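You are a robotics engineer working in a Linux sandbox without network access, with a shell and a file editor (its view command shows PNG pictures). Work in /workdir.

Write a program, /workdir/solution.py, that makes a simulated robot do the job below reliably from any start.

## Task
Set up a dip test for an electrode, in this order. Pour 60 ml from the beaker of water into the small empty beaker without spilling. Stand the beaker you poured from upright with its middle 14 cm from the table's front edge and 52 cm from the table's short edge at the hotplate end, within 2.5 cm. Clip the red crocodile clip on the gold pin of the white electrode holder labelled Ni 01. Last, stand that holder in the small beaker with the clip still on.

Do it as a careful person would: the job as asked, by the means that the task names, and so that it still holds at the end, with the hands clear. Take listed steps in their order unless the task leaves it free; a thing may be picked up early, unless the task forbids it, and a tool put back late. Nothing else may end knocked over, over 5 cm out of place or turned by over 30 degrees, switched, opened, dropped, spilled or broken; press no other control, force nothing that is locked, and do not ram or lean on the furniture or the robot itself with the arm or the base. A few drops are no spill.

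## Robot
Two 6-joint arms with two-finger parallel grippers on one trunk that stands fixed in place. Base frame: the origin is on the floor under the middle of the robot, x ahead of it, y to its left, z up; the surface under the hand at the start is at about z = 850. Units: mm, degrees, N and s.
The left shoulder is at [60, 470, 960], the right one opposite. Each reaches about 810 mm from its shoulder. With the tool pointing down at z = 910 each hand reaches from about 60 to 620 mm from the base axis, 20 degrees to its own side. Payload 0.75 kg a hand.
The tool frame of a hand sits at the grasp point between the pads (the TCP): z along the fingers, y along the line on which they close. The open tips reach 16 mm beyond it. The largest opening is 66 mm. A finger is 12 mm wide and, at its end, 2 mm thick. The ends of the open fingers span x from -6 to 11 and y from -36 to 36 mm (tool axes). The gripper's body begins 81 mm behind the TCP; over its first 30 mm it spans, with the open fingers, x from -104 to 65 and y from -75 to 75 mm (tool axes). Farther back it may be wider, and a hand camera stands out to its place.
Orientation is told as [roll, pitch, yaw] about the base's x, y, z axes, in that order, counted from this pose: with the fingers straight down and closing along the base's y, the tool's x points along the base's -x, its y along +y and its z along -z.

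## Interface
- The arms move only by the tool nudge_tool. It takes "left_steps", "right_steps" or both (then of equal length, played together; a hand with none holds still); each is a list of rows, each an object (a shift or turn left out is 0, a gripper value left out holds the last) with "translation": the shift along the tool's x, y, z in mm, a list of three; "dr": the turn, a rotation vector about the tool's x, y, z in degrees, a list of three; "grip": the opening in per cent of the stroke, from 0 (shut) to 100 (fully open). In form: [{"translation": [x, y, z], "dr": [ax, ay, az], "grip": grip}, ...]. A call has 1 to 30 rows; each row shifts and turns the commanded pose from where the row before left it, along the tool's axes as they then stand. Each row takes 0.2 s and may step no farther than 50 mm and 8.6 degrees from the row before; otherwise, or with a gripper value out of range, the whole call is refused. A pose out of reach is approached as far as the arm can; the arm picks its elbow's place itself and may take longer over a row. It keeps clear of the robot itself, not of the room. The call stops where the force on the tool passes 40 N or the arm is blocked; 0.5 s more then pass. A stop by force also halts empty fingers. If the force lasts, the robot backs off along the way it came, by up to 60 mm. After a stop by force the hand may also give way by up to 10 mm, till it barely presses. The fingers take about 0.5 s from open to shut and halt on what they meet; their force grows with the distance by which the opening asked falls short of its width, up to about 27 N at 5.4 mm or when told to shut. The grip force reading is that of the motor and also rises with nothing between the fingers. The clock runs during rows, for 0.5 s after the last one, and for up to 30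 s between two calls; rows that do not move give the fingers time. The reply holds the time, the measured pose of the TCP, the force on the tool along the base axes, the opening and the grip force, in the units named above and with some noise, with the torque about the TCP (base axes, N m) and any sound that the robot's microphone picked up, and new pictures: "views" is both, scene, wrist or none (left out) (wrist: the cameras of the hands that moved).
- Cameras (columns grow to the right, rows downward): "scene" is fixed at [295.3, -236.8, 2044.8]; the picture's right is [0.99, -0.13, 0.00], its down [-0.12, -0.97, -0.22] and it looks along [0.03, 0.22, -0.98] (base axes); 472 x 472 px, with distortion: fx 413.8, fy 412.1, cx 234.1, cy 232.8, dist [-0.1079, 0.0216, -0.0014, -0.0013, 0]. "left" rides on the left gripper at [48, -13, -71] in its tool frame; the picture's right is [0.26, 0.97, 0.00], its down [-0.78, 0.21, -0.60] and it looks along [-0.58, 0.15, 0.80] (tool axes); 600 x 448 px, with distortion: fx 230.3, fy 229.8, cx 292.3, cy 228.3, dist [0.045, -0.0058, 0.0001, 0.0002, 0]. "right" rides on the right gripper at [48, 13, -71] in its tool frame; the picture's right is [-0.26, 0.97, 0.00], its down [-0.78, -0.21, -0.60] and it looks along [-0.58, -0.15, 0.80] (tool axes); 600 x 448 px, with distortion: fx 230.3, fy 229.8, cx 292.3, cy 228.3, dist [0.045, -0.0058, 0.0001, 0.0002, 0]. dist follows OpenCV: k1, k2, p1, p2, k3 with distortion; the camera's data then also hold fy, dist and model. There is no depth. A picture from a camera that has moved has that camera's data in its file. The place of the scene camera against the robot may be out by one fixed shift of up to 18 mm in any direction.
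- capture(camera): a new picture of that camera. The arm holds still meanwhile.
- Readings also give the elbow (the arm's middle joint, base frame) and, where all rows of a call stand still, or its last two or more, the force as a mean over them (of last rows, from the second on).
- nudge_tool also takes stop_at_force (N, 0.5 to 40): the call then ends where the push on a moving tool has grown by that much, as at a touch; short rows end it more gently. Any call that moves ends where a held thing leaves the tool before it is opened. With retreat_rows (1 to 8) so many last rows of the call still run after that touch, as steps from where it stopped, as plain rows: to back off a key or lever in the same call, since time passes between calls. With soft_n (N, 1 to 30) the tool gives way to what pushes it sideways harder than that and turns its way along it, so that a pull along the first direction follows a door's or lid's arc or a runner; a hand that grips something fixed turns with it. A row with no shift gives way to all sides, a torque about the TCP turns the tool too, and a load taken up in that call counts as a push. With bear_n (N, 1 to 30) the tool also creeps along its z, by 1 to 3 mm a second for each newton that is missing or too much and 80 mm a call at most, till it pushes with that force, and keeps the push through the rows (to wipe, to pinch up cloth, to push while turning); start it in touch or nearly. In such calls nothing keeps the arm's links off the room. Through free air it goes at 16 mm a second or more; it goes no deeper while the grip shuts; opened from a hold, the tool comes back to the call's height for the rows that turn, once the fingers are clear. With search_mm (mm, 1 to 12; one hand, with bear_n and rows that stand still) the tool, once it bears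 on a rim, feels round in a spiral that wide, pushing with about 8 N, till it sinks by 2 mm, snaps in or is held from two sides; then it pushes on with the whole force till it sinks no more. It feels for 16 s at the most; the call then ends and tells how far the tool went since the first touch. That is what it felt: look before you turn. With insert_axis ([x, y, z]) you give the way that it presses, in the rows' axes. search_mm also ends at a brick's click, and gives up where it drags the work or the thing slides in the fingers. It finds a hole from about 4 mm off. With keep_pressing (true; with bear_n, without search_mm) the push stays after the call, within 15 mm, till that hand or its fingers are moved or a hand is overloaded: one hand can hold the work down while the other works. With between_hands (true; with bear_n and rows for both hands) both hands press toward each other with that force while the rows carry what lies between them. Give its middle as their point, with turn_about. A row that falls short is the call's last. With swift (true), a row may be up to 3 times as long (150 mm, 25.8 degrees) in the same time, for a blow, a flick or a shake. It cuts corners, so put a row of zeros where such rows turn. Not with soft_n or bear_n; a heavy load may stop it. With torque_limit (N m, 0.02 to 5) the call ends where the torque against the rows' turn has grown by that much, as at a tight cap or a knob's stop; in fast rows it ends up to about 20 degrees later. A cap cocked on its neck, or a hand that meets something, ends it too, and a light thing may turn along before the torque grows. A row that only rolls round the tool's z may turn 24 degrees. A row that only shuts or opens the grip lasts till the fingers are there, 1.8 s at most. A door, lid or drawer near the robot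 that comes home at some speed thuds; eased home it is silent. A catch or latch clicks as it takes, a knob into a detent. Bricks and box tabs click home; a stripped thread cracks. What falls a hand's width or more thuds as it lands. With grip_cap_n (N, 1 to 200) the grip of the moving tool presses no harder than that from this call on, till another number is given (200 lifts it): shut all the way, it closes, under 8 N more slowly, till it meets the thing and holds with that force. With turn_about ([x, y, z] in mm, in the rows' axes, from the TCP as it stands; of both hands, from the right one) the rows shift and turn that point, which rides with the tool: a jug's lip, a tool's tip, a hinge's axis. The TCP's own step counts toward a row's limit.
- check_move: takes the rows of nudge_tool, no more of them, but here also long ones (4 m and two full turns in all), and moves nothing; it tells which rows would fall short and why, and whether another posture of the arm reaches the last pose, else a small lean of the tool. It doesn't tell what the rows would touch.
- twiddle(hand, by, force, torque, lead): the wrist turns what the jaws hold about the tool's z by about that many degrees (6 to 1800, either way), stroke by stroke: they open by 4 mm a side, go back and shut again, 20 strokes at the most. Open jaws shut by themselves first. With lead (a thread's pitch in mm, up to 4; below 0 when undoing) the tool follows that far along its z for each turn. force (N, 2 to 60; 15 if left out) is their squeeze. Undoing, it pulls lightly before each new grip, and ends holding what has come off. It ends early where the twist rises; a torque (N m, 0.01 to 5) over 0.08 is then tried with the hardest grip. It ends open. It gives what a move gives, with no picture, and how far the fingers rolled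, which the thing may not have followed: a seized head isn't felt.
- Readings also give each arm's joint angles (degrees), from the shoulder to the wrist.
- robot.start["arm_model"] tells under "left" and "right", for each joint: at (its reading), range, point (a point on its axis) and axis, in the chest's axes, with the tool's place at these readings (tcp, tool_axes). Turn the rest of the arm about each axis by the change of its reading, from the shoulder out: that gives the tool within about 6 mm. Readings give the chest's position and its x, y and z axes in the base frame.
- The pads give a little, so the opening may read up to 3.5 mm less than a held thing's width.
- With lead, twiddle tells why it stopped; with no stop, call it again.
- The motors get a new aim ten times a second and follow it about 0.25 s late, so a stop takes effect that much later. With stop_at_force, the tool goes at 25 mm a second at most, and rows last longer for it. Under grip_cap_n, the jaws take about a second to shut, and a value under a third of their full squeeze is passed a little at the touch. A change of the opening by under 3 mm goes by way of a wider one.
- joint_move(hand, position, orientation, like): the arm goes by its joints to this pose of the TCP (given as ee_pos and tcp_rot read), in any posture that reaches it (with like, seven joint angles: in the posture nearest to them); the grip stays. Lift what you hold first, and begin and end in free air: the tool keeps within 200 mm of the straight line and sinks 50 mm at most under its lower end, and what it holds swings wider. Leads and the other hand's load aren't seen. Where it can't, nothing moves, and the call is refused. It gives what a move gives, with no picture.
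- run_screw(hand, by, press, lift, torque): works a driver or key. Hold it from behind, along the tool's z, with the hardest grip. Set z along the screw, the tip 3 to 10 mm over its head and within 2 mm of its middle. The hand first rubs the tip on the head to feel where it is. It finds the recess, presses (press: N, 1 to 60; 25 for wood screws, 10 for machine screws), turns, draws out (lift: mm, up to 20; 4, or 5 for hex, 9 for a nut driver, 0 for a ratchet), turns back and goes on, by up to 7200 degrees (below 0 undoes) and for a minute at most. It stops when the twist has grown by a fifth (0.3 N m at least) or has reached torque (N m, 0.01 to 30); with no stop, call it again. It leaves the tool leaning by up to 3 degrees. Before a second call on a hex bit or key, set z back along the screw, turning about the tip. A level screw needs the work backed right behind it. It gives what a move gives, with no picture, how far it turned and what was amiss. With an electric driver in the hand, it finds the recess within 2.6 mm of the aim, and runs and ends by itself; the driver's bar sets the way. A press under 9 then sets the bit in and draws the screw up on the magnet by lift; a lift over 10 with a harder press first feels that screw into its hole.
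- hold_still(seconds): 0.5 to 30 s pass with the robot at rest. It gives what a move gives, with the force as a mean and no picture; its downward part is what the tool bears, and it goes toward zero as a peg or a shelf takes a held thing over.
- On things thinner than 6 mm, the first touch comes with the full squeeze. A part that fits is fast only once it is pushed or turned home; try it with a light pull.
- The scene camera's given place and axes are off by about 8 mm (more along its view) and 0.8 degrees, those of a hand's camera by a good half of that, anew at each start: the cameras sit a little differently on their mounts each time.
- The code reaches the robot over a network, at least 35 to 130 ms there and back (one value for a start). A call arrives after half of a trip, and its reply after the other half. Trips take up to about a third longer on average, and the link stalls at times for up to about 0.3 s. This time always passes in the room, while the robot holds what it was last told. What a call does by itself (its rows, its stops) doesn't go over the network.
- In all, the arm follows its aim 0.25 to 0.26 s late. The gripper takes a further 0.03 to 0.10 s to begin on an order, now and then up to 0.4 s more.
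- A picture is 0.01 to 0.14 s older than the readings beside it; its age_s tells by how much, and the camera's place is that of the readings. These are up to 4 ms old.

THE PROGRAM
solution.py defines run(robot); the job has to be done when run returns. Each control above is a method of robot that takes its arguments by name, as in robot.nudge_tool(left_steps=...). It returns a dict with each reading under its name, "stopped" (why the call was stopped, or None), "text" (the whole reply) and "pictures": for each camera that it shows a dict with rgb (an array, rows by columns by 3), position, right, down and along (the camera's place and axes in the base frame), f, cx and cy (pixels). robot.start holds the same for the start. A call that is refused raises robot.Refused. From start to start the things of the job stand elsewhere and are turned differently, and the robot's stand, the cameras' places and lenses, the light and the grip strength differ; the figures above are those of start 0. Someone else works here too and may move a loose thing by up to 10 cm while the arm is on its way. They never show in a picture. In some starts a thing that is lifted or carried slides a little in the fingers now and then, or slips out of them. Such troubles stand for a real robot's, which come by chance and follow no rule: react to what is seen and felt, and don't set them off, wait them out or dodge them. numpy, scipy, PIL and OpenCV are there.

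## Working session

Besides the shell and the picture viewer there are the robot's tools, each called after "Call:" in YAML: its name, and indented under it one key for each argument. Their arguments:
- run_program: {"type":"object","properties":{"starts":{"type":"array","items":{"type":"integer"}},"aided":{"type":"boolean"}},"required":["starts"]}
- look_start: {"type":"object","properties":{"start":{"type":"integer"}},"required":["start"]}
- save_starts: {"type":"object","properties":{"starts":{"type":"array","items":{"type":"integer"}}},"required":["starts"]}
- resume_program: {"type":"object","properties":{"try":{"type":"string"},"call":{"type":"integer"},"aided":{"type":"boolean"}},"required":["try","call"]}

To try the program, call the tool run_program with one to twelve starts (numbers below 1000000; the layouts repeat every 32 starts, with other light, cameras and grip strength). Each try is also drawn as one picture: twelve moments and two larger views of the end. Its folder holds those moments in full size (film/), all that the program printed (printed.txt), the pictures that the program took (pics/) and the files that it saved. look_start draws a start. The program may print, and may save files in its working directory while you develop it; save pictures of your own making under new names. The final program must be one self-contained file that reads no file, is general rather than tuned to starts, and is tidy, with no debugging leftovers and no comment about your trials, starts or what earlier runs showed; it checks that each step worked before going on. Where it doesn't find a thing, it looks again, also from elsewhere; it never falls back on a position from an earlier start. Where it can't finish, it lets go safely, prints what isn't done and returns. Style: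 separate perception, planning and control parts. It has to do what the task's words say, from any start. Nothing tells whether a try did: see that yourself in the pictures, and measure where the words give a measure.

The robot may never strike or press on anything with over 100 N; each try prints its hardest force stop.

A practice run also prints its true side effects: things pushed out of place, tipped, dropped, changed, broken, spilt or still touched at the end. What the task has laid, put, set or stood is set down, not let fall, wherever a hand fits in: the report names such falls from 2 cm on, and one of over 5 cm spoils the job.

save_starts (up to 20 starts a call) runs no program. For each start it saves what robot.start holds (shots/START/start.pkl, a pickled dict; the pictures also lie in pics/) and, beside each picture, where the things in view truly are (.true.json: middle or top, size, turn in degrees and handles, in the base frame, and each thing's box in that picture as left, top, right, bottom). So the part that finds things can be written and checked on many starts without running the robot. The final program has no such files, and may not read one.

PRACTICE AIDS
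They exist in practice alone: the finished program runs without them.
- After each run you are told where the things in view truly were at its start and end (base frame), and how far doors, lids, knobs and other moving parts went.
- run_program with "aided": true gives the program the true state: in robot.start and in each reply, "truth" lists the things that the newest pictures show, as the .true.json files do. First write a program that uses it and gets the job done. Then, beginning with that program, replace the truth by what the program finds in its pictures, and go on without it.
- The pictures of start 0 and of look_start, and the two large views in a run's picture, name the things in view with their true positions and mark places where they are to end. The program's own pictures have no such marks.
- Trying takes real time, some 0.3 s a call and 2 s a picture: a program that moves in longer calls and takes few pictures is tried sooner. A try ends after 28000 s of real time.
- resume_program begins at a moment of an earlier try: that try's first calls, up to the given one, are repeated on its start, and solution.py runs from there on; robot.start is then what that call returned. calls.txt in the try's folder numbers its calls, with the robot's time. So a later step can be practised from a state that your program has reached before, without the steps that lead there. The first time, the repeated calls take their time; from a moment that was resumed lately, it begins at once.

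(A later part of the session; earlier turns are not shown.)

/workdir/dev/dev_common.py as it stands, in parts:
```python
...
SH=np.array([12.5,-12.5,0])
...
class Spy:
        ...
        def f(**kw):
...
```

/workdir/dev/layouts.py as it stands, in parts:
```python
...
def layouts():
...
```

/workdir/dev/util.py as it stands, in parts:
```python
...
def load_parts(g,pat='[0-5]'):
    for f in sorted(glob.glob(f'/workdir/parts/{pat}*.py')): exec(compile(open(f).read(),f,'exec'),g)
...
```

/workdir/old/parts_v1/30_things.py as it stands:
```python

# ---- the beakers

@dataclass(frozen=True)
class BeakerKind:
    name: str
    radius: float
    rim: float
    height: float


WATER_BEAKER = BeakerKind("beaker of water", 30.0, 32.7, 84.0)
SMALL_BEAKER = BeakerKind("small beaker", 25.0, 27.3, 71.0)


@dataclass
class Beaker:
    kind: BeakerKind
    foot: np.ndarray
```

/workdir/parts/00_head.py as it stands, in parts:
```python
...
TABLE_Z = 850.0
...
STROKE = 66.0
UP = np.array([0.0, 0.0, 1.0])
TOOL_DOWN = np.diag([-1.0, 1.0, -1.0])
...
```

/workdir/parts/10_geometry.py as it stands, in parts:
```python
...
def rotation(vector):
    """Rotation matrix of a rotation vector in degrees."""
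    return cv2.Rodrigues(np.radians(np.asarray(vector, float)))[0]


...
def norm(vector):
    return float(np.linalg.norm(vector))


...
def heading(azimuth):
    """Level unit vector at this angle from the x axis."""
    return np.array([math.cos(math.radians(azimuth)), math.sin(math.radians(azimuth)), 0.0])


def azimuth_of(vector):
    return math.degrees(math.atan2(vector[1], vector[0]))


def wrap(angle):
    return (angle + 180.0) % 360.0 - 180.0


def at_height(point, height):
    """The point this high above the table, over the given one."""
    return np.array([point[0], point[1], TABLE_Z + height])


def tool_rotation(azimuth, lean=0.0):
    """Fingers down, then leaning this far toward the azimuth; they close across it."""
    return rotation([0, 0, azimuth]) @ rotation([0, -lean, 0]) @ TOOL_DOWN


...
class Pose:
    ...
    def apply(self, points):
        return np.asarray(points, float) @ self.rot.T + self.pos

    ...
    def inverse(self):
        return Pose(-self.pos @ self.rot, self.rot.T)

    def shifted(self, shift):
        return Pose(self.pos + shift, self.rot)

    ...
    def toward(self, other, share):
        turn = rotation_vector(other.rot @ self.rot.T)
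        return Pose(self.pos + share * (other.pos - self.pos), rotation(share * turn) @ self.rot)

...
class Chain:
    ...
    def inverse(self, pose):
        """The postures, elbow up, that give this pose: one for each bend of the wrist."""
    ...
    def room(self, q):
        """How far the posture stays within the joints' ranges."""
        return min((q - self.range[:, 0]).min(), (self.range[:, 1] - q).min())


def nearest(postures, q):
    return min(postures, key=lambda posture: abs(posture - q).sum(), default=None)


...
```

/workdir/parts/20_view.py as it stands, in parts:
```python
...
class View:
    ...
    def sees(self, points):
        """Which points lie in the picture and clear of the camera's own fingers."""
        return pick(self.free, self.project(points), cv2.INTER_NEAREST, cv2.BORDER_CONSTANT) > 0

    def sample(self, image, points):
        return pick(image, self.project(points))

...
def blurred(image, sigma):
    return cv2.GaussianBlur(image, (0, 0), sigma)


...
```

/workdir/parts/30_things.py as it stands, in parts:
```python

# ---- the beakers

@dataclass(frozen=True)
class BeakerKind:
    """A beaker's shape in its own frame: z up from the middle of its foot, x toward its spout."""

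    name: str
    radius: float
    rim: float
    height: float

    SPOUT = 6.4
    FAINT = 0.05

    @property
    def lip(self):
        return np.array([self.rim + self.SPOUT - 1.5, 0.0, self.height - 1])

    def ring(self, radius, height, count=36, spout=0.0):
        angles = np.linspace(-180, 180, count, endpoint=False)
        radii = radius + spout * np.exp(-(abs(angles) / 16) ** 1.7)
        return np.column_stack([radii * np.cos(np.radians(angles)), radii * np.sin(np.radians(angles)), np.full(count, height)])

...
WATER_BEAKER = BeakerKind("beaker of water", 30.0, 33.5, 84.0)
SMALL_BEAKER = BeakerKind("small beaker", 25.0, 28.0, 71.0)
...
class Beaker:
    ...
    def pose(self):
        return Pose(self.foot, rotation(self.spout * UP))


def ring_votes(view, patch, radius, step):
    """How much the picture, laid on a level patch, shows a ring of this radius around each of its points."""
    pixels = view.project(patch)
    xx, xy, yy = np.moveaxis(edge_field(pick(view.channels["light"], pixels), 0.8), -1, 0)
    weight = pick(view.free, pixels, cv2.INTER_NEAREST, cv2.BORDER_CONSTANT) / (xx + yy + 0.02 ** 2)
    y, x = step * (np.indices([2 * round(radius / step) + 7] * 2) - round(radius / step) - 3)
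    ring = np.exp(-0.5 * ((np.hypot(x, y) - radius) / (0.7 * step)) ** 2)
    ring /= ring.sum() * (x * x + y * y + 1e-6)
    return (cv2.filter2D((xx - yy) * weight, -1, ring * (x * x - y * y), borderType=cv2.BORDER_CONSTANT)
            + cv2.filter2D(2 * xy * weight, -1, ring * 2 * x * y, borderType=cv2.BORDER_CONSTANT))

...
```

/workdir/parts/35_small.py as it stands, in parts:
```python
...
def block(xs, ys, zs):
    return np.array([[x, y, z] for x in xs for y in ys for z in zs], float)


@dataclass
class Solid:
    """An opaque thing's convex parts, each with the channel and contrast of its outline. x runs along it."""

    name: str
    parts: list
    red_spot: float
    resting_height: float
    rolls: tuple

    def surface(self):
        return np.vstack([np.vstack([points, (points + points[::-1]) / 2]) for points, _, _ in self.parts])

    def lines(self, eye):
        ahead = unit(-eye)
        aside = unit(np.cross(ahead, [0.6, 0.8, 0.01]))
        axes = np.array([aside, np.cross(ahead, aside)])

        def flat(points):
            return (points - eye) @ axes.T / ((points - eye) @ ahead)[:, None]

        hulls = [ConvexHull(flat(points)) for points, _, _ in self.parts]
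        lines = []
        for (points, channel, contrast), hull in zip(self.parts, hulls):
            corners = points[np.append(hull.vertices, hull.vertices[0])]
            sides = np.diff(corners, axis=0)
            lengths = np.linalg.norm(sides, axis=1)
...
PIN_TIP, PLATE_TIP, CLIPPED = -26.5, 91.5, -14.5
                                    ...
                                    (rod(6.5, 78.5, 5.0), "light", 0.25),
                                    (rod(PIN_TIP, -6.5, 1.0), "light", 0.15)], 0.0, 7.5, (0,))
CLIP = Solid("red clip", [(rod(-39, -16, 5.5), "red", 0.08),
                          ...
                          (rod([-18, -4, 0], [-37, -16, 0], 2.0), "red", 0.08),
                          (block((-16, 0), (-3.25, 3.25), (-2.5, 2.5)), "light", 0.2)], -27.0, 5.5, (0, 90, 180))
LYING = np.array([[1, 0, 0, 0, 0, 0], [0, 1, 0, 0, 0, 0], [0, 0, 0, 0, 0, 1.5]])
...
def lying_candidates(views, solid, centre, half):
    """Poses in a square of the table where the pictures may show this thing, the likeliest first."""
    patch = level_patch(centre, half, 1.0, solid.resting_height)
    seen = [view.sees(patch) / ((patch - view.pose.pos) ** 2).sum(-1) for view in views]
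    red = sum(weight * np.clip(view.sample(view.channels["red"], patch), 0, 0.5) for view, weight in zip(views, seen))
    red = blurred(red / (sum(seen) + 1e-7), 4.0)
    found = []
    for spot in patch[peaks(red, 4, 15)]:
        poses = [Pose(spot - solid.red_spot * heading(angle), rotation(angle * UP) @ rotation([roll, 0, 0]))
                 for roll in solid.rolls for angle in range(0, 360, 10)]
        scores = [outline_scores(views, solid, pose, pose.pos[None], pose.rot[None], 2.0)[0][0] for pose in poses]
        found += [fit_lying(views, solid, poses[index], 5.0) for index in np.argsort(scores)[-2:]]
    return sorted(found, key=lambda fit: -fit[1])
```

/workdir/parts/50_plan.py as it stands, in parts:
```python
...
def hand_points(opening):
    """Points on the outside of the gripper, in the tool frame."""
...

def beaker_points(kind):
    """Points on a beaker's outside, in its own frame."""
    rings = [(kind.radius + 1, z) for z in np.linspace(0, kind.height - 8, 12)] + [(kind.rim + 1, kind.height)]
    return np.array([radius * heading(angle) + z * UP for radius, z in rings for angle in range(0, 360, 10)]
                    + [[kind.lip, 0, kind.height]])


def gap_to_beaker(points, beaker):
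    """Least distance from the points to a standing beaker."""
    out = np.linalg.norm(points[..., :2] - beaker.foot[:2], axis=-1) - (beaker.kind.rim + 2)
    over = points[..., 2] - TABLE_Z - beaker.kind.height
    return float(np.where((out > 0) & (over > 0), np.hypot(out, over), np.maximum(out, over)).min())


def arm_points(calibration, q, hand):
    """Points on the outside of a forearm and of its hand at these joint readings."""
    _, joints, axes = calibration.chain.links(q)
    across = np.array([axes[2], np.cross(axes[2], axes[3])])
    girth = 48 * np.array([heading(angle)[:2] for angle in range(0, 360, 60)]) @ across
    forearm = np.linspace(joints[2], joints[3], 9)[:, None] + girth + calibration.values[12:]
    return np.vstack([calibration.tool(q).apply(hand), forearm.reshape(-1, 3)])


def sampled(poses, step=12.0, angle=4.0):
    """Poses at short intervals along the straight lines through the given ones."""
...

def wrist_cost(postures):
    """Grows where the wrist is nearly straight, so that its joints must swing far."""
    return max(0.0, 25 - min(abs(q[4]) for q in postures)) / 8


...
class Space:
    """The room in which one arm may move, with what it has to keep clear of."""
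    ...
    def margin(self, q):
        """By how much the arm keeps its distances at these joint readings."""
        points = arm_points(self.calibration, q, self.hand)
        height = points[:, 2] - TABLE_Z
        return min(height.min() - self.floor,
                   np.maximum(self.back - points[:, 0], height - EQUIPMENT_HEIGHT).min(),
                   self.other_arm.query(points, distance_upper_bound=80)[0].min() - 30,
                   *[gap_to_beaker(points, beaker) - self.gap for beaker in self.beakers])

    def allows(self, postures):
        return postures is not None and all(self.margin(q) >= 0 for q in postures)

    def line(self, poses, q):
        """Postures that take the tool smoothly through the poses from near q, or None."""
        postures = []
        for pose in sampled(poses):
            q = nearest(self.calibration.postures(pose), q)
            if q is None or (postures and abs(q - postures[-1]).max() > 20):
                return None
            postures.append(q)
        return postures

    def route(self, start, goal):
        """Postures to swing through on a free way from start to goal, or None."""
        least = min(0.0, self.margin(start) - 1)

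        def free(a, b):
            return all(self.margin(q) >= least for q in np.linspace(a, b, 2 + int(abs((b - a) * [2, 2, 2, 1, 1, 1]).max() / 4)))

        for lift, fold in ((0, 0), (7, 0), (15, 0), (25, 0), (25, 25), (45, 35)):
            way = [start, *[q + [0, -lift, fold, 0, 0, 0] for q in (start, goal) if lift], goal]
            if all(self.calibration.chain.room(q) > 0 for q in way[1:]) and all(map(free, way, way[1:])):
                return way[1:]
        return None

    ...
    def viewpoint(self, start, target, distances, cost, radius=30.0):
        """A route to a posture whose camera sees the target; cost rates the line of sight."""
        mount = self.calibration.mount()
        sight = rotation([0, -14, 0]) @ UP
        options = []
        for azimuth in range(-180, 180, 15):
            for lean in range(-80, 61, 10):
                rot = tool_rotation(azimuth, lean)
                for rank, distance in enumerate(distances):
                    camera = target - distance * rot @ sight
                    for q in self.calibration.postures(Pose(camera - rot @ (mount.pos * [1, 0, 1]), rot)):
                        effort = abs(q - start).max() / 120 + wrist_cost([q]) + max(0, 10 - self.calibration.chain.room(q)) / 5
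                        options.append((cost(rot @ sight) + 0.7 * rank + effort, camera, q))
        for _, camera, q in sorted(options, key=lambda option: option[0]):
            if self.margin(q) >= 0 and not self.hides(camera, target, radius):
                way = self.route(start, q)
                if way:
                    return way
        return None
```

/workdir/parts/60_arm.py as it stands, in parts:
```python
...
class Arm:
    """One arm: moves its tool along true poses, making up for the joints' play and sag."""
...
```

View /workdir/view/a.png

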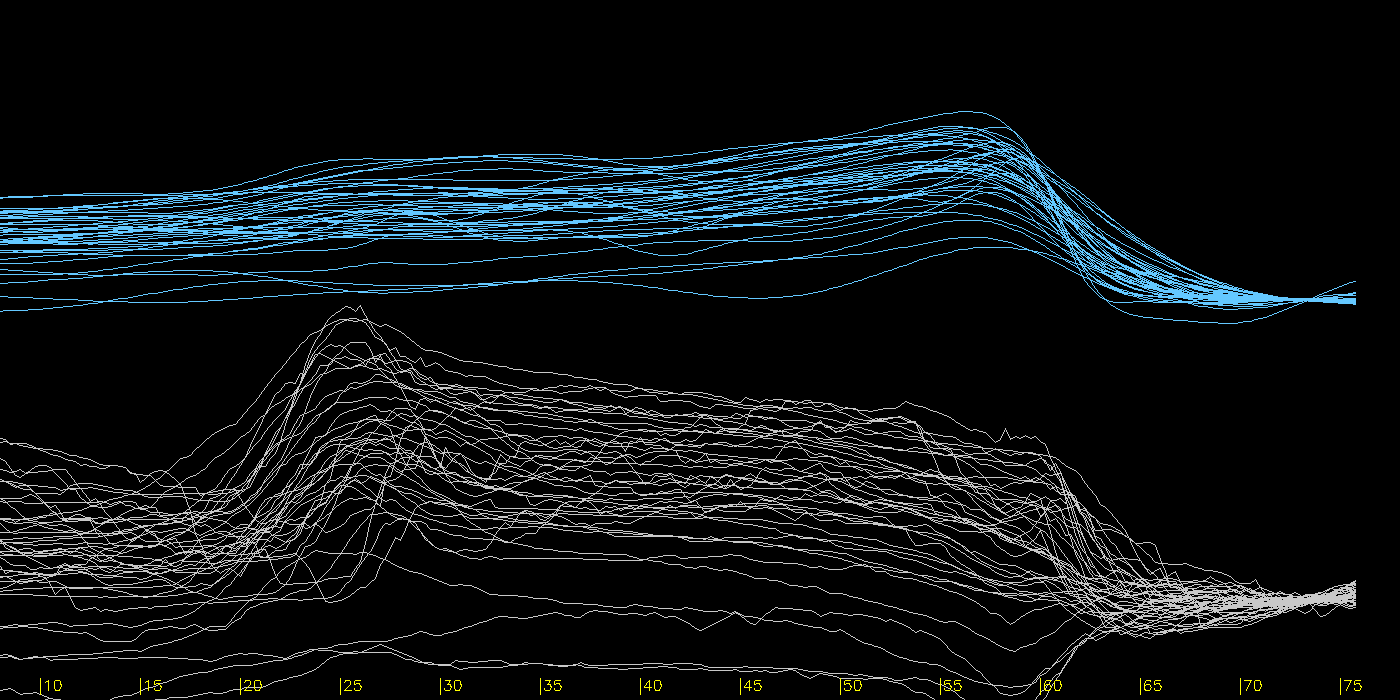

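```bash
cd /workdir && python - <<'E'
s=open('parts/30_things.py').read()
s=s.replace('''    SPOUT = 6.4
    FAINT = 0.05
''','''    GLASS = 1.6
    SPOUT = 6.4
    FAINT = 0.05

    @property
    def bore(self):
        return self.radius - self.GLASS

    @property
    def ml_per_mm(self):
        return math.pi * self.bore ** 2 / 1000
''')
s=s.replace('''        radii = radius + spout * np.exp(-(abs(angles) / 16) ** 1.7)
''','''        radii = radius + spout * spout_share(angles)
''')
s=s.replace('''# ---- the beakers

''','''# ---- the beakers

def spout_share(angles):
    """How much of the spout's length stands out from the rim at these angles from it."""
    return np.exp(-(abs(wrap(angles)) / 16) ** 1.7)


''')
s=s.replace('''        return Pose(self.foot, rotation(self.spout * UP))

''','''        return Pose(self.foot, rotation(self.spout * UP))

    def out_and_over(self, points):
        """How far the points lie outside the rim, and above it."""
        x, y, z = (points - self.foot).T
        rim = self.kind.rim + self.kind.SPOUT * spout_share(np.degrees(np.arctan2(y, x)) - self.spout)
        return np.hypot(x, y) - rim, z - self.kind.height

    def distance(self, points):
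        out, over = self.out_and_over(points)
        return float(np.where((out > 0) & (over > 0), np.hypot(out, over), np.maximum(out, over)).min())

''')
s+='''

def water_in(views, beaker):
    """Millilitres in a standing beaker, read from where the bluish water ends on its far wall."""
    kind, heights = beaker.kind, np.arange(4.0, beaker.kind.height - 6, 0.25)
    ring = kind.ring(kind.bore, 0.0, 72)
    slopes = []
    for view in views:
        far_side = ring[ring[:, 0] < -4] @ rotation(azimuth_of(view.pose.pos - beaker.foot) * UP).T
        wall = beaker.foot + far_side + heights[:, None, None] * UP
        slope = 4 * ndimage.gaussian_filter1d(view.sample(blurred(view.channels["red"], 0.7), wall), 3, axis=0, order=1)
        slopes.append((np.clip(slope, -0.05, 0.05) * view.sees(wall)).mean(1))
    slope = np.sum(slopes, 0)
    if slope.max() < 0.005:
        return 0.0
    top = np.maximum(slope - 0.7 * slope.max(), 0) * (abs(heights - heights[np.argmax(slope)]) < 4)
    return float(top @ heights / top.sum() - kind.FLOOR) * kind.ml_per_mm
'''
s=s.replace("    GLASS = 1.6\n","    GLASS = 1.6\n    FLOOR = 2.0\n")
open('parts/30_things.py','w').write(s)

s=open('parts/35_small.py').read()
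s=s.replace('''    resting_height: float
    rolls: tuple

    def surface(self):
        return np.vstack([np.vstack([points, (points + points[::-1]) / 2]) for points, _, _ in self.parts])
''','''    height: float
    dip: float
    rolls: tuple

    def lying(self, spot, azimuth, roll=0.0):
        """Its pose as it lies on the table with its red part over the spot."""
        rot = rotation(azimuth * UP) @ rotation([0, self.dip, 0]) @ rotation([roll, 0, 0])
        return Pose(at_height(spot, self.height) - self.red_spot * rot[:, 0], rot)

    def surface(self):
        return np.vstack([np.linspace(*np.split(points, 2), 7).reshape(-1, 3)[::2] for points, _, _ in self.parts])
''')
s=s.replace('''0.15)], 0.0, 7.5, (0,))''','''0.15),
                                    (block((78.5, PLATE_TIP), (-0.3, 0.3), (-4, 4)), "light", 0.5)], 0.0, 7.5, 2.0, (0,))''')
s=s.replace("-27.0, 5.5, (0, 90, 180))","-27.0, 5.5, 0.0, (0, 90, 180))")
s=s.replace("solid.resting_height","solid.height")
s=s.replace('''        poses = [Pose(spot - solid.red_spot * heading(angle), rotation(angle * UP) @ rotation([roll, 0, 0]))
                 for roll in solid.rolls for angle in range(0, 360, 10)]
''','''        poses = [solid.lying(spot, azimuth, roll) for roll in solid.rolls for azimuth in range(0, 360, 10)]
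''')
open('parts/35_small.py','w').write(s)

s=open('parts/50_plan.py').read()
a=s.index('def beaker_points'); b=s.index('def arm_points')
s=s[:a]+s[b:]
s=s.replace("*[gap_to_beaker(points, beaker) - self.gap for beaker in self.beakers])","*[beaker.distance(points) - self.gap for beaker in self.beakers])")
a=s.index('def wrist_cost'); b=s.index('@dataclass\nclass Space')
s=s[:a]+'''def strain(chain, q):
    """Grows where the wrist or the elbow is nearly straight, or a joint is near its end."""
    return max(0.0, 20 - abs(q[4])) / 10 + max(0.0, 45 - q[2]) / 8 + max(0.0, 10 - chain.room(q)) / 5


'''+s[b:]
a=s.index('    def allows(self'); b=s.index('    def route(self')
s=s[:a]+'''    def line(self, poses, q):
        """Postures that take the tool smoothly and freely through the poses from near q, or None."""
        postures = []
        for pose in sampled(poses):
            q = nearest(self.calibration.postures(pose), q)
            if q is None or (postures and abs(q - postures[-1]).max() > 20):
                return None
            postures.append(q)
        return postures if all(self.margin(q) >= 0 for q in postures[::-1]) else None

    def strain(self, *poses):
        """The strain of the easiest postures for these poses, added up; infinite out of reach."""
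        return sum(min((strain(self.calibration.chain, q) for q in self.calibration.postures(pose)), default=math.inf)
                   for pose in poses)

    def ways_to(self, start, pose):
        """The free routes to each posture for a pose."""
        goals = sorted(self.calibration.postures(pose), key=lambda q: strain(self.calibration.chain, q) + abs(q - start).max() / 200)
        return filter(None, (self.route(start, q) for q in goals if self.margin(q) >= 0))

'''+s[b:]
s=s.replace("effort = abs(q - start).max() / 120 + wrist_cost([q]) + max(0, 10 - self.calibration.chain.room(q)) / 5","effort = abs(q - start).max() / 120 + strain(self.calibration.chain, q)")
s=s.replace("rotation([0, -14, 0]) @ UP","rotation([0, -17, 0]) @ UP")
open('parts/50_plan.py','w').write(s)
E
cat > parts/55_moves.py <<'E'


def cheapest(options):
    """The options that can be had, cheapest first; each begins with its cost."""
    return sorted((option for option in options if option[0] < math.inf), key=lambda option: option[0])


def touching(space, gap=6.0):
    """The space for work at the table's top."""
    return replace(space, floor=-6.0, gap=gap)


# ---- handling the beaker of water

CARRY_HEIGHT = 20.0
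BEAKER_HOLDS = ((38.0, 60.0), (45.0, 67.0))


def beaker_holds():
    """Poses of the beaker in the hand: held low from the side, with its spout more or less aside."""
    return [Pose(height * UP, tool_rotation(-aside, lean)).inverse()
            for height, lean in BEAKER_HOLDS for aside in range(-105, 106, 15)]


def hand_at(held, foot, spout):
    """The tool's pose that has the held beaker upright at this place."""
    return Pose(foot, rotation(spout * UP)) @ held.inverse()


def side_approach(grasp):
    """Poses that take the open hand from above down behind a beaker and around it."""
    behind = grasp.shifted(-55 * heading(azimuth_of(grasp.rot[:, 2])))
    return [behind.shifted(100 * UP), behind, grasp]


def with_beaker(space, held):
    """The space of a hand that carries the beaker."""
    return replace(space, hand=np.vstack([hand_points(2 * WATER_BEAKER.radius), held.apply(WATER_BEAKER.surface())]),
                   beakers=[beaker for beaker in space.beakers if beaker.kind is not WATER_BEAKER], floor=12.0, gap=4.0)


def beaker_pickups(space, start, water, held):
    """Free routes to the approach of a hold, each with the posture once the beaker is lifted."""
    grasp = water.pose @ held.inverse()
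    approach = side_approach(grasp)
    beside = replace(with_beaker(space, held), hand=hand_points(STROKE), gap=7.0)
    for route in space.ways_to(start, approach[0]):
        postures = beside.line([*approach, grasp.shifted(CARRY_HEIGHT * UP)], route[-1])
        if postures:
            yield route, postures[-1]


def upright_way(space, q, held, foot, spout):
    """Postures that carry the beaker upright to a place: low if that is free, else over the small beaker."""
    start, end = space.calibration.tool(q), hand_at(held, foot, spout)
    for height in (0, SMALL_BEAKER.height + 15 - CARRY_HEIGHT):
        way = space.line([start, start.shifted(height * UP), end.shifted(height * UP), end], q)
        if way:
            return way
    return None


def tilt_leaving(ml):
    """The tilt at which this much water stays in the big beaker."""
    bore = WATER_BEAKER.bore
    across = np.linspace(-bore, bore, 101)
    tilts = np.arange(0.0, 85.0, 0.5)
    depths = WATER_BEAKER.height - WATER_BEAKER.FLOOR - np.tan(np.radians(tilts))[:, None] * (bore - across)
    staying = np.maximum(depths, 0) @ (2 * np.sqrt(bore ** 2 - across ** 2)) * (across[1] - across[0]) / 1000
    return float(np.interp(-ml, -staying, tilts))


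@dataclass
class Pour:
    """A pour over the spout in one direction, with the lip as low over the small beaker as is safe."""

    small: Beaker
    direction: float
    first_flow: float
    held: Pose
    outside: np.ndarray

    GAP = 5.0

    def pose(self, tilt):
        ahead = heading(self.direction)
        rot = rotation(tilt * np.cross(UP, ahead)) @ rotation(self.direction * UP)
        back = np.interp(tilt, [0, self.first_flow - 4], [42, 6])
        lip = at_height(self.small.foot - back * ahead, self.small.kind.height)
        tool = Pose(lip - rot @ WATER_BEAKER.lip, rot) @ self.held.inverse()
        out, over = self.small.out_and_over(tool.apply(self.outside))
        lift = max((self.GAP - over - 3 * np.maximum(out - self.GAP, 0)).max(), CARRY_HEIGHT - self.small.kind.height - over.min())
        return tool.shifted(lift * UP)

    def poses(self, start, end):
        return [self.pose(tilt) for tilt in np.linspace(start, end, 2 + int(abs(end - start) / 3))]

    def fall(self, tilt):
        """How far above the small beaker's rim the lip is."""
        return (self.pose(tilt) @ self.held).apply(WATER_BEAKER.lip)[2] - TABLE_Z - self.small.kind.height


def pour_options(space, held, small, tilts):
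    """The pours that a hold allows between two tilts, with their costs."""
    outside = with_beaker(space, held).hand
    for direction in range(-180, 180, 15):
        pour = Pour(small, direction, tilts[0], held, outside)
        cost = space.strain(pour.pose(tilts[1] + 6))
        if cost < math.inf:
            yield cost + space.strain(pour.pose(0), pour.pose(tilts[0])) + sum(map(pour.fall, tilts)) / 8, pour


def pour_way(space, q, pour, last_tilt):
    """Postures that carry the lifted beaker to a pour's start, and those of the pour itself, or None."""
    space = with_beaker(space, pour.held)
    carry = upright_way(replace(space, gap=8.0), q, pour.held, (pour.pose(0) @ pour.held).pos, pour.direction)
    tipping = carry and replace(space, gap=2.0).line(pour.poses(0, last_tilt + 6), carry[-1])
    return (carry, tipping) if tipping else None


def plan_pour(space, start, water, small, tilts):
    """The best way to pick the beaker up and pour: the route to it, the pour and its postures, or None."""
    options, pickups = [], {}
    for index, held in enumerate(beaker_holds()):
        cost = space.strain(*side_approach(water.pose @ held.inverse()))
        if cost < math.inf:
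            pickups[index] = list(beaker_pickups(space, start, water, held))
        if pickups.get(index):
            options += [(cost / 2 + more + abs(wrap(pour.direction - water.spout)) / 90, index, pour)
                        for more, pour in pour_options(space, held, small, tilts)]
    for _, index, pour in cheapest(options)[:60]:
        for route, lifted in pickups[index]:
            way = pour_way(space, lifted, pour, tilts[1])
            if way:
                return route, pour, way[0] + way[1]
    return None


def plan_standing(space, q, held, places, spout_cost=lambda spout: 0.0):
    """A way to stand the held beaker at the first place that has room: its postures, the place and the spout."""
    carrying = replace(with_beaker(space, held), gap=8.0)
    beside = replace(carrying, hand=hand_points(STROKE))
    spout_now = azimuth_of((space.calibration.tool(q) @ held).rot[:, 0])
    for place in places:
        options = [(space.strain(*side_approach(hand_at(held, place, spout))) + abs(wrap(spout - spout_now)) / 90 + spout_cost(spout), spout)
                   for spout in range(-180, 180, 15)]
        for _, spout in cheapest(options):
            way = upright_way(carrying, q, held, at_height(place, CARRY_HEIGHT), spout)
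            if way and beside.line(side_approach(hand_at(held, place, spout))[::-1], way[-1]):
                return way, place, spout
    return None


def plan_turn(space, start, water, place, spout):
    """A way to pick the beaker up and stand it at a place with its spout as near to this direction as can be."""
    options = []
    for aside in range(-180, 180, 30):
        held = Pose(BEAKER_HOLDS[0][0] * UP, tool_rotation(aside, BEAKER_HOLDS[0][1])).inverse()
        for route, lifted in beaker_pickups(space, start, water, held):
            standing = plan_standing(space, lifted, held, [place], lambda other: abs(wrap(other - spout)) / 20)
            if standing:
                options.append((abs(wrap(standing[2] - spout)) / 20 + space.strain(water.pose @ held.inverse()), route, held))
    return next((option[1:] for option in cheapest(options)), None)


def places_around(goal, small):
    """The goal and the places near it, first those that leave the small beaker room."""
    places = [goal] + [goal + reach * heading(angle) for reach in (8, 16) for angle in range(0, 360, 60)]
    return sorted(places, key=lambda place: norm(place - goal) + 2 * max(0.0, 85 - norm(place - small.foot)))
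E
cat > dev/t12.py <<'E'
import sys; sys.path.insert(0,'dev')
from util import *; from layouts import layouts
load_parts(globals(),'[0-6]'); SH=np.array([12.5,-11.8,0])
class Rb: start=pickle.load(open('shots/0/start.pkl','rb'))
L,R=Arm(Rb,'left'),Arm(Rb,'right')
for a in (L,R): a.calibration.values[12:]=SH
def qat(a,p,az,ln): return nearest(a.calibration.postures(Pose(np.array(p,float),tool_rotation(az,ln))),np.array([0,0,90,0,90,0]))
L.q=qat(L,(300,400,1070),-20,10); R.q=qat(R,(300,-400,1070),20,10)
LAY=layouts()
def scene(s):
    T=LAY[s]; f=lambda n:at_height(np.array(T[n]['centre'])+SH,0); e=np.array(T['optical table front edge']['top'])+SH
    return Beaker(WATER_BEAKER,f('rinse beaker'),T['rinse beaker']['yaw']),Beaker(SMALL_BEAKER,f('small beaker'),T['small beaker']['yaw']),at_height(e+[6,100,0],0),e
def space(a,beakers,e,**k):
    o=L if a is R else R
    return Space(a.calibration,a.outside(),cKDTree(arm_points(o.calibration,o.q,o.outside())),beakers,e[0]-134+470,**k)
if __name__=='__main__':
  tilts=(tilt_leaving(150),tilt_leaving(90)); print(tilts,tilt_leaving(95),tilt_leaving(0))
  for s in range(int(sys.argv[1]),32,2):
    water,small,goal,e=scene(s); t0=time.time(); sp=space(L,[water,small],e,floor=95)
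    P=plan_pour(sp,L.q,water,small,tilts)
    if P is None: print(s,'NO PLAN',water.foot,water.spout,'%.1fs'%(time.time()-t0)); continue
    route,pour,way=P; t1=time.time(); hi=pour.held.inverse(); way=np.array(way)
    q0=nearest(L.calibration.postures(pour.pose(0)),way[-20])
    S=plan_standing(sp,q0,pour.held,places_around(goal,small))
    print(s,'%.1fs'%(t1-t0),'spout',water.spout,'aside %d h %d dir %d'%(-azimuth_of(hi.rot[:,2]),hi.pos[2],pour.direction),'fall',np.array([pour.fall(t) for t in (38,47,57)]),'min q5 %.0f q2 %.0f'%(abs(way[:,4]).min(),way[:,2].min()),'n',len(way),'top %.0f'%max((L.calibration.tool(q)@pour.held).pos[2]-850 for q in way[:-20]),S and (len(S[0]),S[1]-goal,S[2]))
E
(python dev/t12.py 0 > /tmp/a.txt & python dev/t12.py 1 > /tmp/b.txt; wait); cat /tmp/a.txt /tmp/b.txt | sort -n
```

```text
(38.68311459029463, 58.73197297699086) 57.49620935419076 84.5
(38.68311459029463, 58.73197297699086) 57.49620935419076 84.5
0 0.7s spout -161.0 aside -29 h 38 dir -105 fall [25.85 18.13 11.88] min q5 26 q2 65 n 40 top 25 (14, array([0., 0., 0.]), -105)
1 0.9s spout -90.0 aside -29 h 38 dir -90 fall [26.22 18.13 12.24] min q5 18 q2 84 n 35 top 26 (6, array([0., 0., 0.]), -90)
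2 1.5s spout -51.0 aside 44 h 38 dir -45 fall [25.78 18.13 11.81] min q5 46 q2 73 n 43 top 25 (10, array([0., 0., 0.]), -45)
3 1.2s spout 39.0 aside 44 h 38 dir 45 fall [25.78 18.13 11.81] min q5 24 q2 74 n 63 top 91 (31, array([0., 0., 0.]), 45)
4 0.9s spout -124.0 aside -44 h 38 dir -135 fall [26.41 18.13 12.43] min q5 25 q2 99 n 35 top 26 (16, array([0., 0., 0.]), -135)
5 1.1s spout 13.0 aside 29 h 45 dir 15 fall [25.78 18.13 11.81] min q5 27 q2 60 n 58 top 91 (20, array([0., 0., 0.]), 15)
6 0.7s spout -134.0 aside -59 h 38 dir -135 fall [26.   18.13 11.81] min q5 34 q2 45 n 39 top 25 (21, array([0., 0., 0.]), -135)
7 1.1s spout -92.0 aside -14 h 45 dir -90 fall [25.78 18.13 11.81] min q5 25 q2 51 n 34 top 25 (11, array([0., 0., 0.]), -90)
8 0.6s spout -174.0 aside -44 h 38 dir -150 fall [25.78 18.13 11.81] min q5 33 q2 58 n 38 top 25 (22, array([0., 0., 0.]), -150)
9 1.2s spout 17.0 aside 29 h 38 dir 30 fall [25.92 18.13 11.94] min q5 28 q2 88 n 51 top 91 (25, array([0., 0., 0.]), 30)
10 NO PLAN [493.5 111.2 850. ] 96.0 0.3s
11 NO PLAN [521.5  83.2 850. ] 115.0 0.2s
12 0.6s spout 91.0 aside 59 h 38 dir 60 fall [26.   18.13 11.81] min q5 15 q2 40 n 55 top 91 (31, array([0., 0., 0.]), 60)
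13 0.8s spout 83.0 aside 45 h 45 dir 45 fall [25.78 18.13 11.81] min q5 32 q2 52 n 61 top 91 (35, array([0., 0., 0.]), 45)
14 0.8s spout 83.0 aside 59 h 38 dir 75 fall [26.   18.13 11.81] min q5 25 q2 61 n 60 top 91 (29, array([0., 0., 0.]), 75)
15 0.6s spout 118.0 aside 90 h 45 dir 90 fall [43.19 36.05 30.05] min q5 55 q2 64 n 60 top 91 (29, array([0., 0., 0.]), 90)
16 0.9s spout 70.0 aside 45 h 45 dir -15 fall [25.82 18.13 11.84] min q5 17 q2 65 n 48 top 25 (16, array([0., 0., 0.]), -15)
17 0.6s spout 95.0 aside 75 h 45 dir 60 fall [36.31 28.31 21.94] min q5 16 q2 56 n 59 top 91 (33, array([0., 0., 0.]), 60)
18 1.1s spout 15.0 aside 29 h 45 dir 15 fall [25.78 18.13 11.81] min q5 28 q2 98 n 55 top 91 (26, array([0., 0., 0.]), 15)
19 1.3s spout -3.0 aside 45 h 45 dir -45 fall [25.87 18.13 11.9 ] min q5 29 q2 59 n 39 top 25 (14, array([0., 0., 0.]), -45)
20 0.7s spout -148.0 aside -59 h 38 dir -135 fall [26.   18.13 11.81] min q5 25 q2 63 n 43 top 25 (21, array([0., 0., 0.]), -135)
21 1.1s spout -107.0 aside -44 h 38 dir -150 fall [25.84 18.13 11.86] min q5 26 q2 79 n 39 top 25 (15, array([0., 0., 0.]), -150)
22 0.9s spout -106.0 aside -44 h 38 dir -135 fall [26.22 18.13 12.24] min q5 32 q2 72 n 34 top 26 (16, array([0., 0., 0.]), -135)
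23 0.6s spout 173.0 aside -59 h 38 dir -180 fall [26.   18.13 11.81] min q5 18 q2 59 n 35 top 25 (17, array([0., 0., 0.]), -180)
24 0.5s spout 154.0 aside -90 h 45 dir 150 fall [43.19 36.05 30.03] min q5 68 q2 58 n 40 top 29 (27, array([0., 0., 0.]), 150)
25 0.6s spout -165.0 aside -45 h 45 dir -150 fall [25.78 18.13 11.81] min q5 34 q2 46 n 40 top 25 (20, array([0., 0., 0.]), -150)
26 0.9s spout -148.0 aside -29 h 38 dir -150 fall [25.78 18.13 11.81] min q5 37 q2 88 n 31 top 25 (8, array([0., 0., 0.]), -150)
27 0.9s spout 62.0 aside 45 h 45 dir 60 fall [26.14 18.13 12.17] min q5 34 q2 47 n 57 top 92 (27, array([0., 0., 0.]), 60)
28 0.8s spout -135.0 aside -44 h 38 dir -135 fall [25.78 18.13 11.81] min q5 28 q2 84 n 38 top 25 (17, array([0., 0., 0.]), -135)
29 1.4s spout -49.0 aside -44 h 38 dir -60 fall [26.41 18.13 12.43] min q5 36 q2 67 n 34 top 26 (8, array([0., 0., 0.]), -60)
30 1.3s spout -105.0 aside -59 h 38 dir -105 fall [26.   18.13 11.81] min q5 16 q2 98 n 38 top 25 (10, array([0., 0., 0.]), -120)
31 1.2s spout 33.0 aside 44 h 38 dir 30 fall [25.78 18.13 11.81] min q5 27 q2 91 n 59 top 91 (24, array([0., 0., 0.]), 30)
```

```bash
cd /workdir && python - <<'E'
s=open('parts/55_moves.py').read()
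s=s.replace("range(-105, 106, 15)","range(-60, 61, 15)")
s=s.replace('''def upright_way(space, q, held, foot, spout):
    """Postures that carry the beaker upright to a place: low if that is free, else over the small beaker."""
    start, end = space.calibration.tool(q), hand_at(held, foot, spout)
    for height in (0, SMALL_BEAKER.height + 15 - CARRY_HEIGHT):
        way = space.line([start, start.shifted(height * UP), end.shifted(height * UP), end], q)
        if way:
            return way
    return None
''','''def upright_way(space, q, held, foot, spout):
    """Postures that carry the beaker upright and low to a place, straight or by a detour, or None."""
    start, end = space.calibration.tool(q), hand_at(held, foot, spout)
    halfway = start.toward(end, 0.5)
    aside = heading(azimuth_of(end.pos - start.pos) + 90)
    return next(filter(None, (space.line([start, halfway.shifted(detour * aside), end], q) for detour in (0, 35, -35, 70, -70))), None)
''')
s=s.replace("cheapest(options)[:60]","cheapest(options)[:40]")
s+='''

# ---- handling the clip and the holder

CLIP_OPENING, HOLDER_OPENING = 38.0, 32.0
PIN_GAP = 7.0
HOVER = 100.0


def level_frame(pose):
    """The pose with its x axis laid level and its z axis up."""
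    return Pose(pose.pos, rotation(azimuth_of(pose.rot[:, 0]) * UP))


def top_grasp(pose, along, lean, turn=0.0, aside=0.0):
    """The tool over a place along a lying thing, with its fingertips just clear of the table."""
    rot = tool_rotation(azimuth_of(pose.rot[:, 0]) + turn, lean)
    tips = np.array([[x, 0, 16] for x in (-1.5, 9.5)]) @ rot.T
    grasp = Pose(pose.apply([along, 0, 0]) - rot @ [4, 0, 11] + aside, rot)
    return grasp.shifted((TABLE_Z + 1.3 - grasp.pos[2] - tips[:, 2].min()) * UP)


def clip_grasp(clip):
    """The clip's body and lever between the fingers, its jaws in the camera's view."""
    return top_grasp(clip, -31.0, 0.0, aside=-5.5 * clip.rot[:, 1] * [1, 1, 0])


def holder_grasp(holder, lean):
    """The holder's cap between the fingers, with the hand leaning back over the pin."""
    return top_grasp(holder, 0.0, -lean, turn=180.0)


def top_pickups(space, start, grasp, opening):
    """Free routes to a place above a grasp, each with the posture at the grasp."""
    hover = grasp.shifted(HOVER * UP)
    for route in space.ways_to(start, hover):
        way = replace(touching(space), hand=hand_points(opening)).line([hover, grasp], route[-1])
        if way:
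            yield route, way[-1]


def before_pin(holder, held, distance):
    """The tool's pose that has the held clip in line with the pin, its jaws' tip this far from the pin's."""
    jaws = holder.apply([PIN_TIP - distance, 0, 0])
    return Pose(jaws, level_frame(holder).rot) @ level_in_hand(held).inverse()


def level_in_hand(held):
    """A held thing's pose without its roll, so that the hand stays upright."""
    return Pose(held.pos, TOOL_DOWN @ level_frame(Pose(held.pos, TOOL_DOWN @ held.rot)).rot)


def low_way(space, q, end, height=22.0):
    """Postures that lift the tool a little, take it over a pose and lower it there, or None."""
    start = space.calibration.tool(q)
    top = max(start.pos[2], end.pos[2] + height) - TABLE_Z
    return space.line([start, replace(start, pos=at_height(start.pos, top)), replace(end, pos=at_height(end.pos, top)), end], q)


def plan_clipping(space, start, clip, holder):
    """A route to the clip from which the hand can take it to the pin and push it on, or None."""
    grasp = clip_grasp(clip)
    held = grasp.inverse() @ clip
    low = replace(touching(space), hand=hand_points(CLIP_OPENING - 8))
    for route, q in top_pickups(space, start, grasp, CLIP_OPENING):
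        way = low_way(low, q, before_pin(holder, held, PIN_GAP))
        pushed = before_pin(holder, held, PIN_TIP - CLIPPED - 4)
        if way and low.line([before_pin(holder, held, PIN_GAP), pushed, pushed.shifted(HOVER * UP)], way[-1]):
            return route
    return None


def holder_upright(held, tip, azimuth, tilt):
    """The tool's pose, leaning toward the azimuth, that has the held holder's tip here and its top tilted back."""
    rise = math.degrees(math.atan2(held.rot[2, 0], held.rot[0, 0]))
    rot = tool_rotation(azimuth, 90 - rise + tilt)
    return Pose(tip - rot @ held.apply([PLATE_TIP, 0, 0]), rot)


def dip_poses(held, small, azimuth, tilt):
    """The tool with the holder's tip over the small beaker, with it on the bottom, and drawn back afterward."""
    over = holder_upright(held, at_height(small.foot, small.kind.height + 16), azimuth, tilt)
    down = holder_upright(held, at_height(small.foot + 4 * heading(azimuth), small.kind.FLOOR + 1.5), azimuth, tilt)
    away = down.shifted(-75 * down.rot[:, 2])
    return over, down, away


def with_holder(space, held):
    """The space of a hand that carries the holder with the clip on it."""
    load = np.vstack([HOLDER.surface(), CLIP.surface() + [CLIPPED, 0, 0]])
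    return replace(space, hand=np.vstack([hand_points(15), held.apply(load)]), floor=20.0, gap=10.0)


def plan_dip(space, q, held, small):
    """A way from the lifted holder to the small beaker: the route to its rim, the hand's azimuth and the tilt, or None."""
    options = [(space.strain(*dip_poses(held, small, azimuth, tilt)) + abs(azimuth - 85) / 40 + abs(tilt - 16) / 6, azimuth, tilt)
               for azimuth in range(10, 161, 15) for tilt in (16, 8, 0)]
    beside = replace(touching(space, 4.0), hand=hand_points(HOLDER_OPENING))
    for _, azimuth, tilt in cheapest(options):
        poses = dip_poses(held, small, azimuth, tilt)
        for route in with_holder(space, held).ways_to(q, poses[0]):
            if beside.line(poses, route[-1]):
                return route, azimuth, tilt
    return None


def plan_holder(space, start, holder, small):
    """A route to the holder from which the hand can stand it in the small beaker, and the hand's lean, or None."""
    for lean in (33, 24, 15):
        grasp = holder_grasp(holder, lean)
        for route, _ in top_pickups(space, start, grasp, HOLDER_OPENING):
            if plan_dip(space, route[-1], grasp.inverse() @ holder, small):
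                return route, lean
    return None
'''
open('parts/55_moves.py','w').write(s)
E
cat > dev/t13.py <<'E'
exec(open('dev/t12.py').read().split("if __name__")[0])
tilts=(tilt_leaving(150),tilt_leaving(90))
for s in range(int(sys.argv[1]),32,2):
    water,small,goal,e=scene(s); t0=time.time(); txt=''
    for k in range(3):
        sp=space(L,[water,small],e,floor=95)
        P=plan_pour(sp,L.q,water,small,tilts)
        if P: break
        want=azimuth_of(small.foot-water.foot)
        T=plan_turn(sp,L.q,water,water.foot,want)
        if T is None: txt+=' NOTURN'; break
        q=next(beaker_pickups(sp,L.q,water,T[1]))[1]
        S=plan_standing(sp,q,T[1],[water.foot],lambda o:abs(wrap(o-want))/20); txt+=' turn %d->%d'%(water.spout,S[2]); water=replace(water,spout=S[2])
    if P is None: print(s,'NO PLAN',txt); continue
    route,pour,way=P; t1=time.time(); hi=pour.held.inverse(); way=np.array(way)
    q0=nearest(L.calibration.postures(pour.pose(0)),way[-20])
    S=plan_standing(sp,q0,pour.held,places_around(goal,small))
    txt+=' aside %d dir %d q5 %.0f n %d stand %s'%(-azimuth_of(hi.rot[:,2]),pour.direction,abs(way[:,4]).min(),len(way),S and len(S[0]))
    holder=HOLDER.lying(e+[66-32.5,-170,0],0); clip=CLIP.lying(e+[146-5.5,-251-1,0],90)
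    sp=space(R,[replace(water,foot=goal),small],e,floor=85); t2=time.time()
    C=plan_clipping(sp,R.q,clip,holder); H=plan_holder(sp,R.q,holder,small)
    D=H and plan_dip(sp,H[0][-1],holder_grasp(holder,H[1]).inverse()@holder,small)
    print(s,'%.1fs'%(t1-t0),txt,'| %.1fs'%(time.time()-t2),(small.foot-holder.pos)[:2],'clip',C and C[-1].round(),'holder',H and (H[1],H[0][-1].round(),len(D[0]),D[0][-1].round(),D[1:]))
E
(python dev/t13.py 0 > /tmp/a.txt & python dev/t13.py 1 > /tmp/b.txt; wait); cat /tmp/a.txt /tmp/b.txt | sort -n | sed 's/array//g; s/\. */ /g'
```

```text
0 0 4s  aside -29 dir -105 q5 26 n 38 stand 13 | 0 2s [ 63 5 132 ] clip [ 36 32 62 0 87 -54 ] holder (33, ([  65 ,   16 ,   94 ,  -35 ,   60 , -100 ]), 3, ([  40 ,   23 ,   90 ,   87 ,   42 , -103 ]), (85, 16))
1 0 7s  aside -29 dir -90 q5 18 n 34 stand 5 | 0 1s [  2 5 186 ] clip None holder (33, ([  54 ,   25 ,   79 ,  -31 ,   59 , -114 ]), 3, ([ 42 ,  35 ,  69 ,  77 ,  41 , -90 ]), (85, 16))
2 1 2s  aside 44 dir -45 q5 46 n 42 stand 9 | 0 1s [-17 5 154 ] clip [ 33 44 40 0 96 -57 ] holder (33, ([  59 ,   20 ,   87 ,  -33 ,   59 , -107 ]), 3, ([  45 ,   21 ,   92 ,   89 ,   37 , -104 ]), (85, 16))
3 1 5s  aside 0 dir 15 q5 77 n 52 stand 19 | 0 1s [-15 5 116 ] clip [ 36 32 62 0 87 -54 ] holder (33, ([  65 ,   16 ,   94 ,  -35 ,   60 , -100 ]), 3, ([  46 ,   11 ,  108 ,   97 ,   37 , -113 ]), (85, 16))
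4 0 6s  aside -44 dir -135 q5 25 n 34 stand 15 | 0 1s [-35 5  71 ] clip None holder None
5 0 8s  aside 29 dir 15 q5 33 n 48 stand 19 | 0 1s [24 5 99 ] clip [ 28 36 55 0 90 -62 ] holder (33, ([  55 ,   12 ,   99 ,  -34 ,   54 , -108 ]), 3, ([  30 ,   16 ,  100 ,   87 ,   51 , -109 ]), (85, 16))
6 0 4s  aside -59 dir -135 q5 34 n 38 stand 19 | 0 2s [62 5 57 ] clip [ 26 55 19 0 106 -64 ] holder (33, ([  50 ,   18 ,   91 ,  -31 ,   53 , -115 ]), 3, ([  20 ,   27 ,   83 ,   79 ,   61 , -103 ]), (85, 16))
7 0 7s  aside -14 dir -90 q5 25 n 32 stand 9 | 0 1s [ 16 5 111 ] clip [ 28 36 55 0 90 -62 ] holder (33, ([  55 ,   12 ,   99 ,  -34 ,   54 , -108 ]), 3, ([  32 ,   16 ,  101 ,   87 ,   49 , -109 ]), (85, 16))
8 0 2s  aside -44 dir -150 q5 33 n 36 stand 21 | 0 1s [62 5 69 ] clip [ 36 32 62 0 87 -54 ] holder (33, ([  65 ,   16 ,   94 ,  -35 ,   60 , -100 ]), 3, ([  33 ,   16 ,  100 ,   88 ,   48 , -109 ]), (85, 16))
9 0 8s  aside 29 dir 30 q5 31 n 44 stand 15 | 0 1s [ 28 5 174 ] clip [ 33 44 40 0 96 -57 ] holder (33, ([  59 ,   20 ,   87 ,  -33 ,   59 , -107 ]), 3, ([ 43 ,  30 ,  78 ,  82 ,  40 , -96 ]), (85, 16))
10 1 8s  turn 96->150 turn 150->-150 aside -44 dir -150 q5 22 n 28 stand 9 | 0 1s [-91 5 156 ] clip None holder (33, ([  54 ,   25 ,   79 ,  -31 ,   59 , -114 ]), 3, ([  47 ,   19 ,   96 ,   92 ,   35 , -107 ]), (85, 16))
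11 1 3s  turn 115->150 turn 150->-180 aside -59 dir -165 q5 13 n 30 stand 15 | 0 1s [  4 5 154 ] clip [ 28 36 55 0 90 -62 ] holder (33, ([  55 ,   12 ,   99 ,  -34 ,   54 , -108 ]), 3, ([  38 ,   19 ,   97 ,   88 ,   44 , -107 ]), (85, 16))
12 0 3s  aside 59 dir 45 q5 15 n 46 stand 19 | 0 1s [ 43 5 134 ] clip [ 28 36 55 0 90 -62 ] holder (33, ([  55 ,   12 ,   99 ,  -34 ,   54 , -108 ]), 3, ([  33 ,   22 ,   91 ,   85 ,   49 , -105 ]), (85, 16))
13 0 5s  aside 44 dir 30 q5 33 n 52 stand 23 | 0 1s [ 1 5 70 ] clip None holder None
14 0 5s  aside 59 dir -45 q5 24 n 58 stand 7 | 0 1s [ 23 5 162 ] clip [ 36 32 62 0 87 -54 ] holder (33, ([  65 ,   16 ,   94 ,  -35 ,   60 , -100 ]), 3, ([  46 ,   21 ,   92 ,   90 ,   36 , -104 ]), (85, 16))
15 1 4s  turn 118->-165 aside -45 dir -165 q5 31 n 40 stand 11 | 0 1s [-48 5 170 ] clip [ 28 36 55 0 90 -62 ] holder (33, ([  55 ,   12 ,   99 ,  -34 ,   54 , -108 ]), 3, ([  45 ,   14 ,  104 ,   95 ,   38 , -111 ]), (85, 16))
16 0 5s  aside 45 dir -15 q5 17 n 46 stand 15 | 0 1s [ 18 5 100 ] clip None holder (33, ([  54 ,   25 ,   79 ,  -31 ,   59 , -114 ]), 3, ([  33 ,   27 ,   82 ,   82 ,   49 , -100 ]), (85, 16))
17 2 2s  turn 95->150 turn 150->-150 aside -44 dir -120 q5 24 n 34 stand 13 | 0 1s [ 34 5 106 ] clip [ 28 36 55 0 90 -62 ] holder (33, ([  55 ,   12 ,   99 ,  -34 ,   54 , -108 ]), 3, ([  30 ,   18 ,   97 ,   86 ,   51 , -108 ]), (85, 16))
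18 0 8s  aside 29 dir 0 q5 20 n 46 stand 13 | 0 1s [-18 5 164 ] clip [ 33 44 40 0 96 -57 ] holder (33, ([  59 ,   20 ,   87 ,  -33 ,   59 , -107 ]), 3, ([  46 ,   23 ,   90 ,   89 ,   37 , -103 ]), (85, 16))
19 0 9s  aside 45 dir -45 q5 29 n 38 stand 13 | 0 1s [-37 5 108 ] clip None holder (33, ([  54 ,   25 ,   79 ,  -31 ,   59 , -114 ]), 3, ([  38 ,   20 ,   94 ,   88 ,   44 , -106 ]), (85, 16))
20 0 3s  aside -59 dir -135 q5 25 n 42 stand 19 | 0 1s [57 5 64 ] clip None holder (33, ([  54 ,   25 ,   79 ,  -31 ,   59 , -114 ]), 3, ([ 27 ,  30 ,  77 ,  79 ,  55 , -99 ]), (85, 16))
21 0 7s  aside -44 dir -150 q5 26 n 38 stand 13 | 0 1s [-15 5 126 ] clip [ 33 44 40 0 96 -57 ] holder (33, ([  59 ,   20 ,   87 ,  -33 ,   59 , -107 ]), 3, ([  42 ,   18 ,   97 ,   90 ,   40 , -107 ]), (85, 16))
22 0 5s  aside -44 dir -135 q5 32 n 32 stand 15 | 0 1s [ 16 5 110 ] clip None holder (33, ([  54 ,   25 ,   79 ,  -31 ,   59 , -114 ]), 3, ([ 34 ,  28 ,  81 ,  82 ,  48 , -99 ]), (85, 16))
23 0 1s  aside -59 dir -180 q5 18 n 34 stand 15 | 0 1s [-84 5 115 ] clip [ 28 36 55 0 90 -62 ] holder (33, ([  55 ,   12 ,   99 ,  -34 ,   54 , -108 ]), 3, ([  42 ,    3 ,  119 ,   98 ,   40 , -118 ]), (85, 16))
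24 1 1s  turn 154->-135 aside -44 dir -135 q5 23 n 32 stand 7 | 0 1s [-26 5 171 ] clip [ 33 44 40 0 96 -57 ] holder (33, ([  59 ,   20 ,   87 ,  -33 ,   59 , -107 ]), 3, ([  47 ,   22 ,   91 ,   89 ,   35 , -103 ]), (85, 16))
25 0 2s  aside -45 dir -150 q5 34 n 38 stand 19 | 0 1s [ 64 5 113 ] clip [ 33 44 40 0 96 -57 ] holder (33, ([  59 ,   20 ,   87 ,  -33 ,   59 , -107 ]), 3, ([ 34 ,  28 ,  81 ,  82 ,  48 , -99 ]), (85, 16))
26 0 5s  aside -29 dir -150 q5 37 n 30 stand 7 | 0 1s [-86 5 171 ] clip None holder (33, ([  62 ,   28 ,   74 ,  -32 ,   65 , -108 ]), 3, ([  57 ,   23 ,   90 ,   93 ,   26 , -103 ]), (85, 16))
27 0 7s  aside 44 dir 30 q5 27 n 48 stand 15 | 0 1s [  0 5 175 ] clip [ 28 36 55 0 90 -62 ] holder (33, ([  55 ,   12 ,   99 ,  -34 ,   54 , -108 ]), 3, ([  41 ,   20 ,   94 ,   88 ,   42 , -106 ]), (85, 16))
28 0 4s  aside -44 dir -135 q5 28 n 36 stand 15 | 0 1s [ 54 5 122 ] clip None holder (33, ([  62 ,   28 ,   74 ,  -32 ,   65 , -108 ]), 3, ([ 41 ,  34 ,  72 ,  79 ,  42 , -92 ]), (85, 16))
29 0 9s  aside -44 dir -60 q5 36 n 32 stand 7 | 0 1s [ 40 5 158 ] clip [ 33 44 40 0 96 -57 ] holder (33, ([  59 ,   20 ,   87 ,  -33 ,   59 , -107 ]), 3, ([ 40 ,  30 ,  79 ,  82 ,  42 , -97 ]), (85, 16))
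30 0 8s  aside -59 dir -105 q5 16 n 36 stand 9 | 0 1s [-50 5 115 ] clip [ 33 44 40 0 96 -57 ] holder (33, ([  59 ,   20 ,   87 ,  -33 ,   59 , -107 ]), 3, ([  44 ,   13 ,  105 ,   95 ,   38 , -112 ]), (85, 16))
31 0 8s  aside 44 dir 30 q5 27 n 48 stand 23 | 0 1s [27 5 64 ] clip [ 40 40 47 0 93 -50 ] holder (33, ([  67 ,   24 ,   81 ,  -34 ,   65 , -101 ]), 3, ([  41 ,   16 ,  100 ,   91 ,   41 , -109 ]), (85, 16))
```

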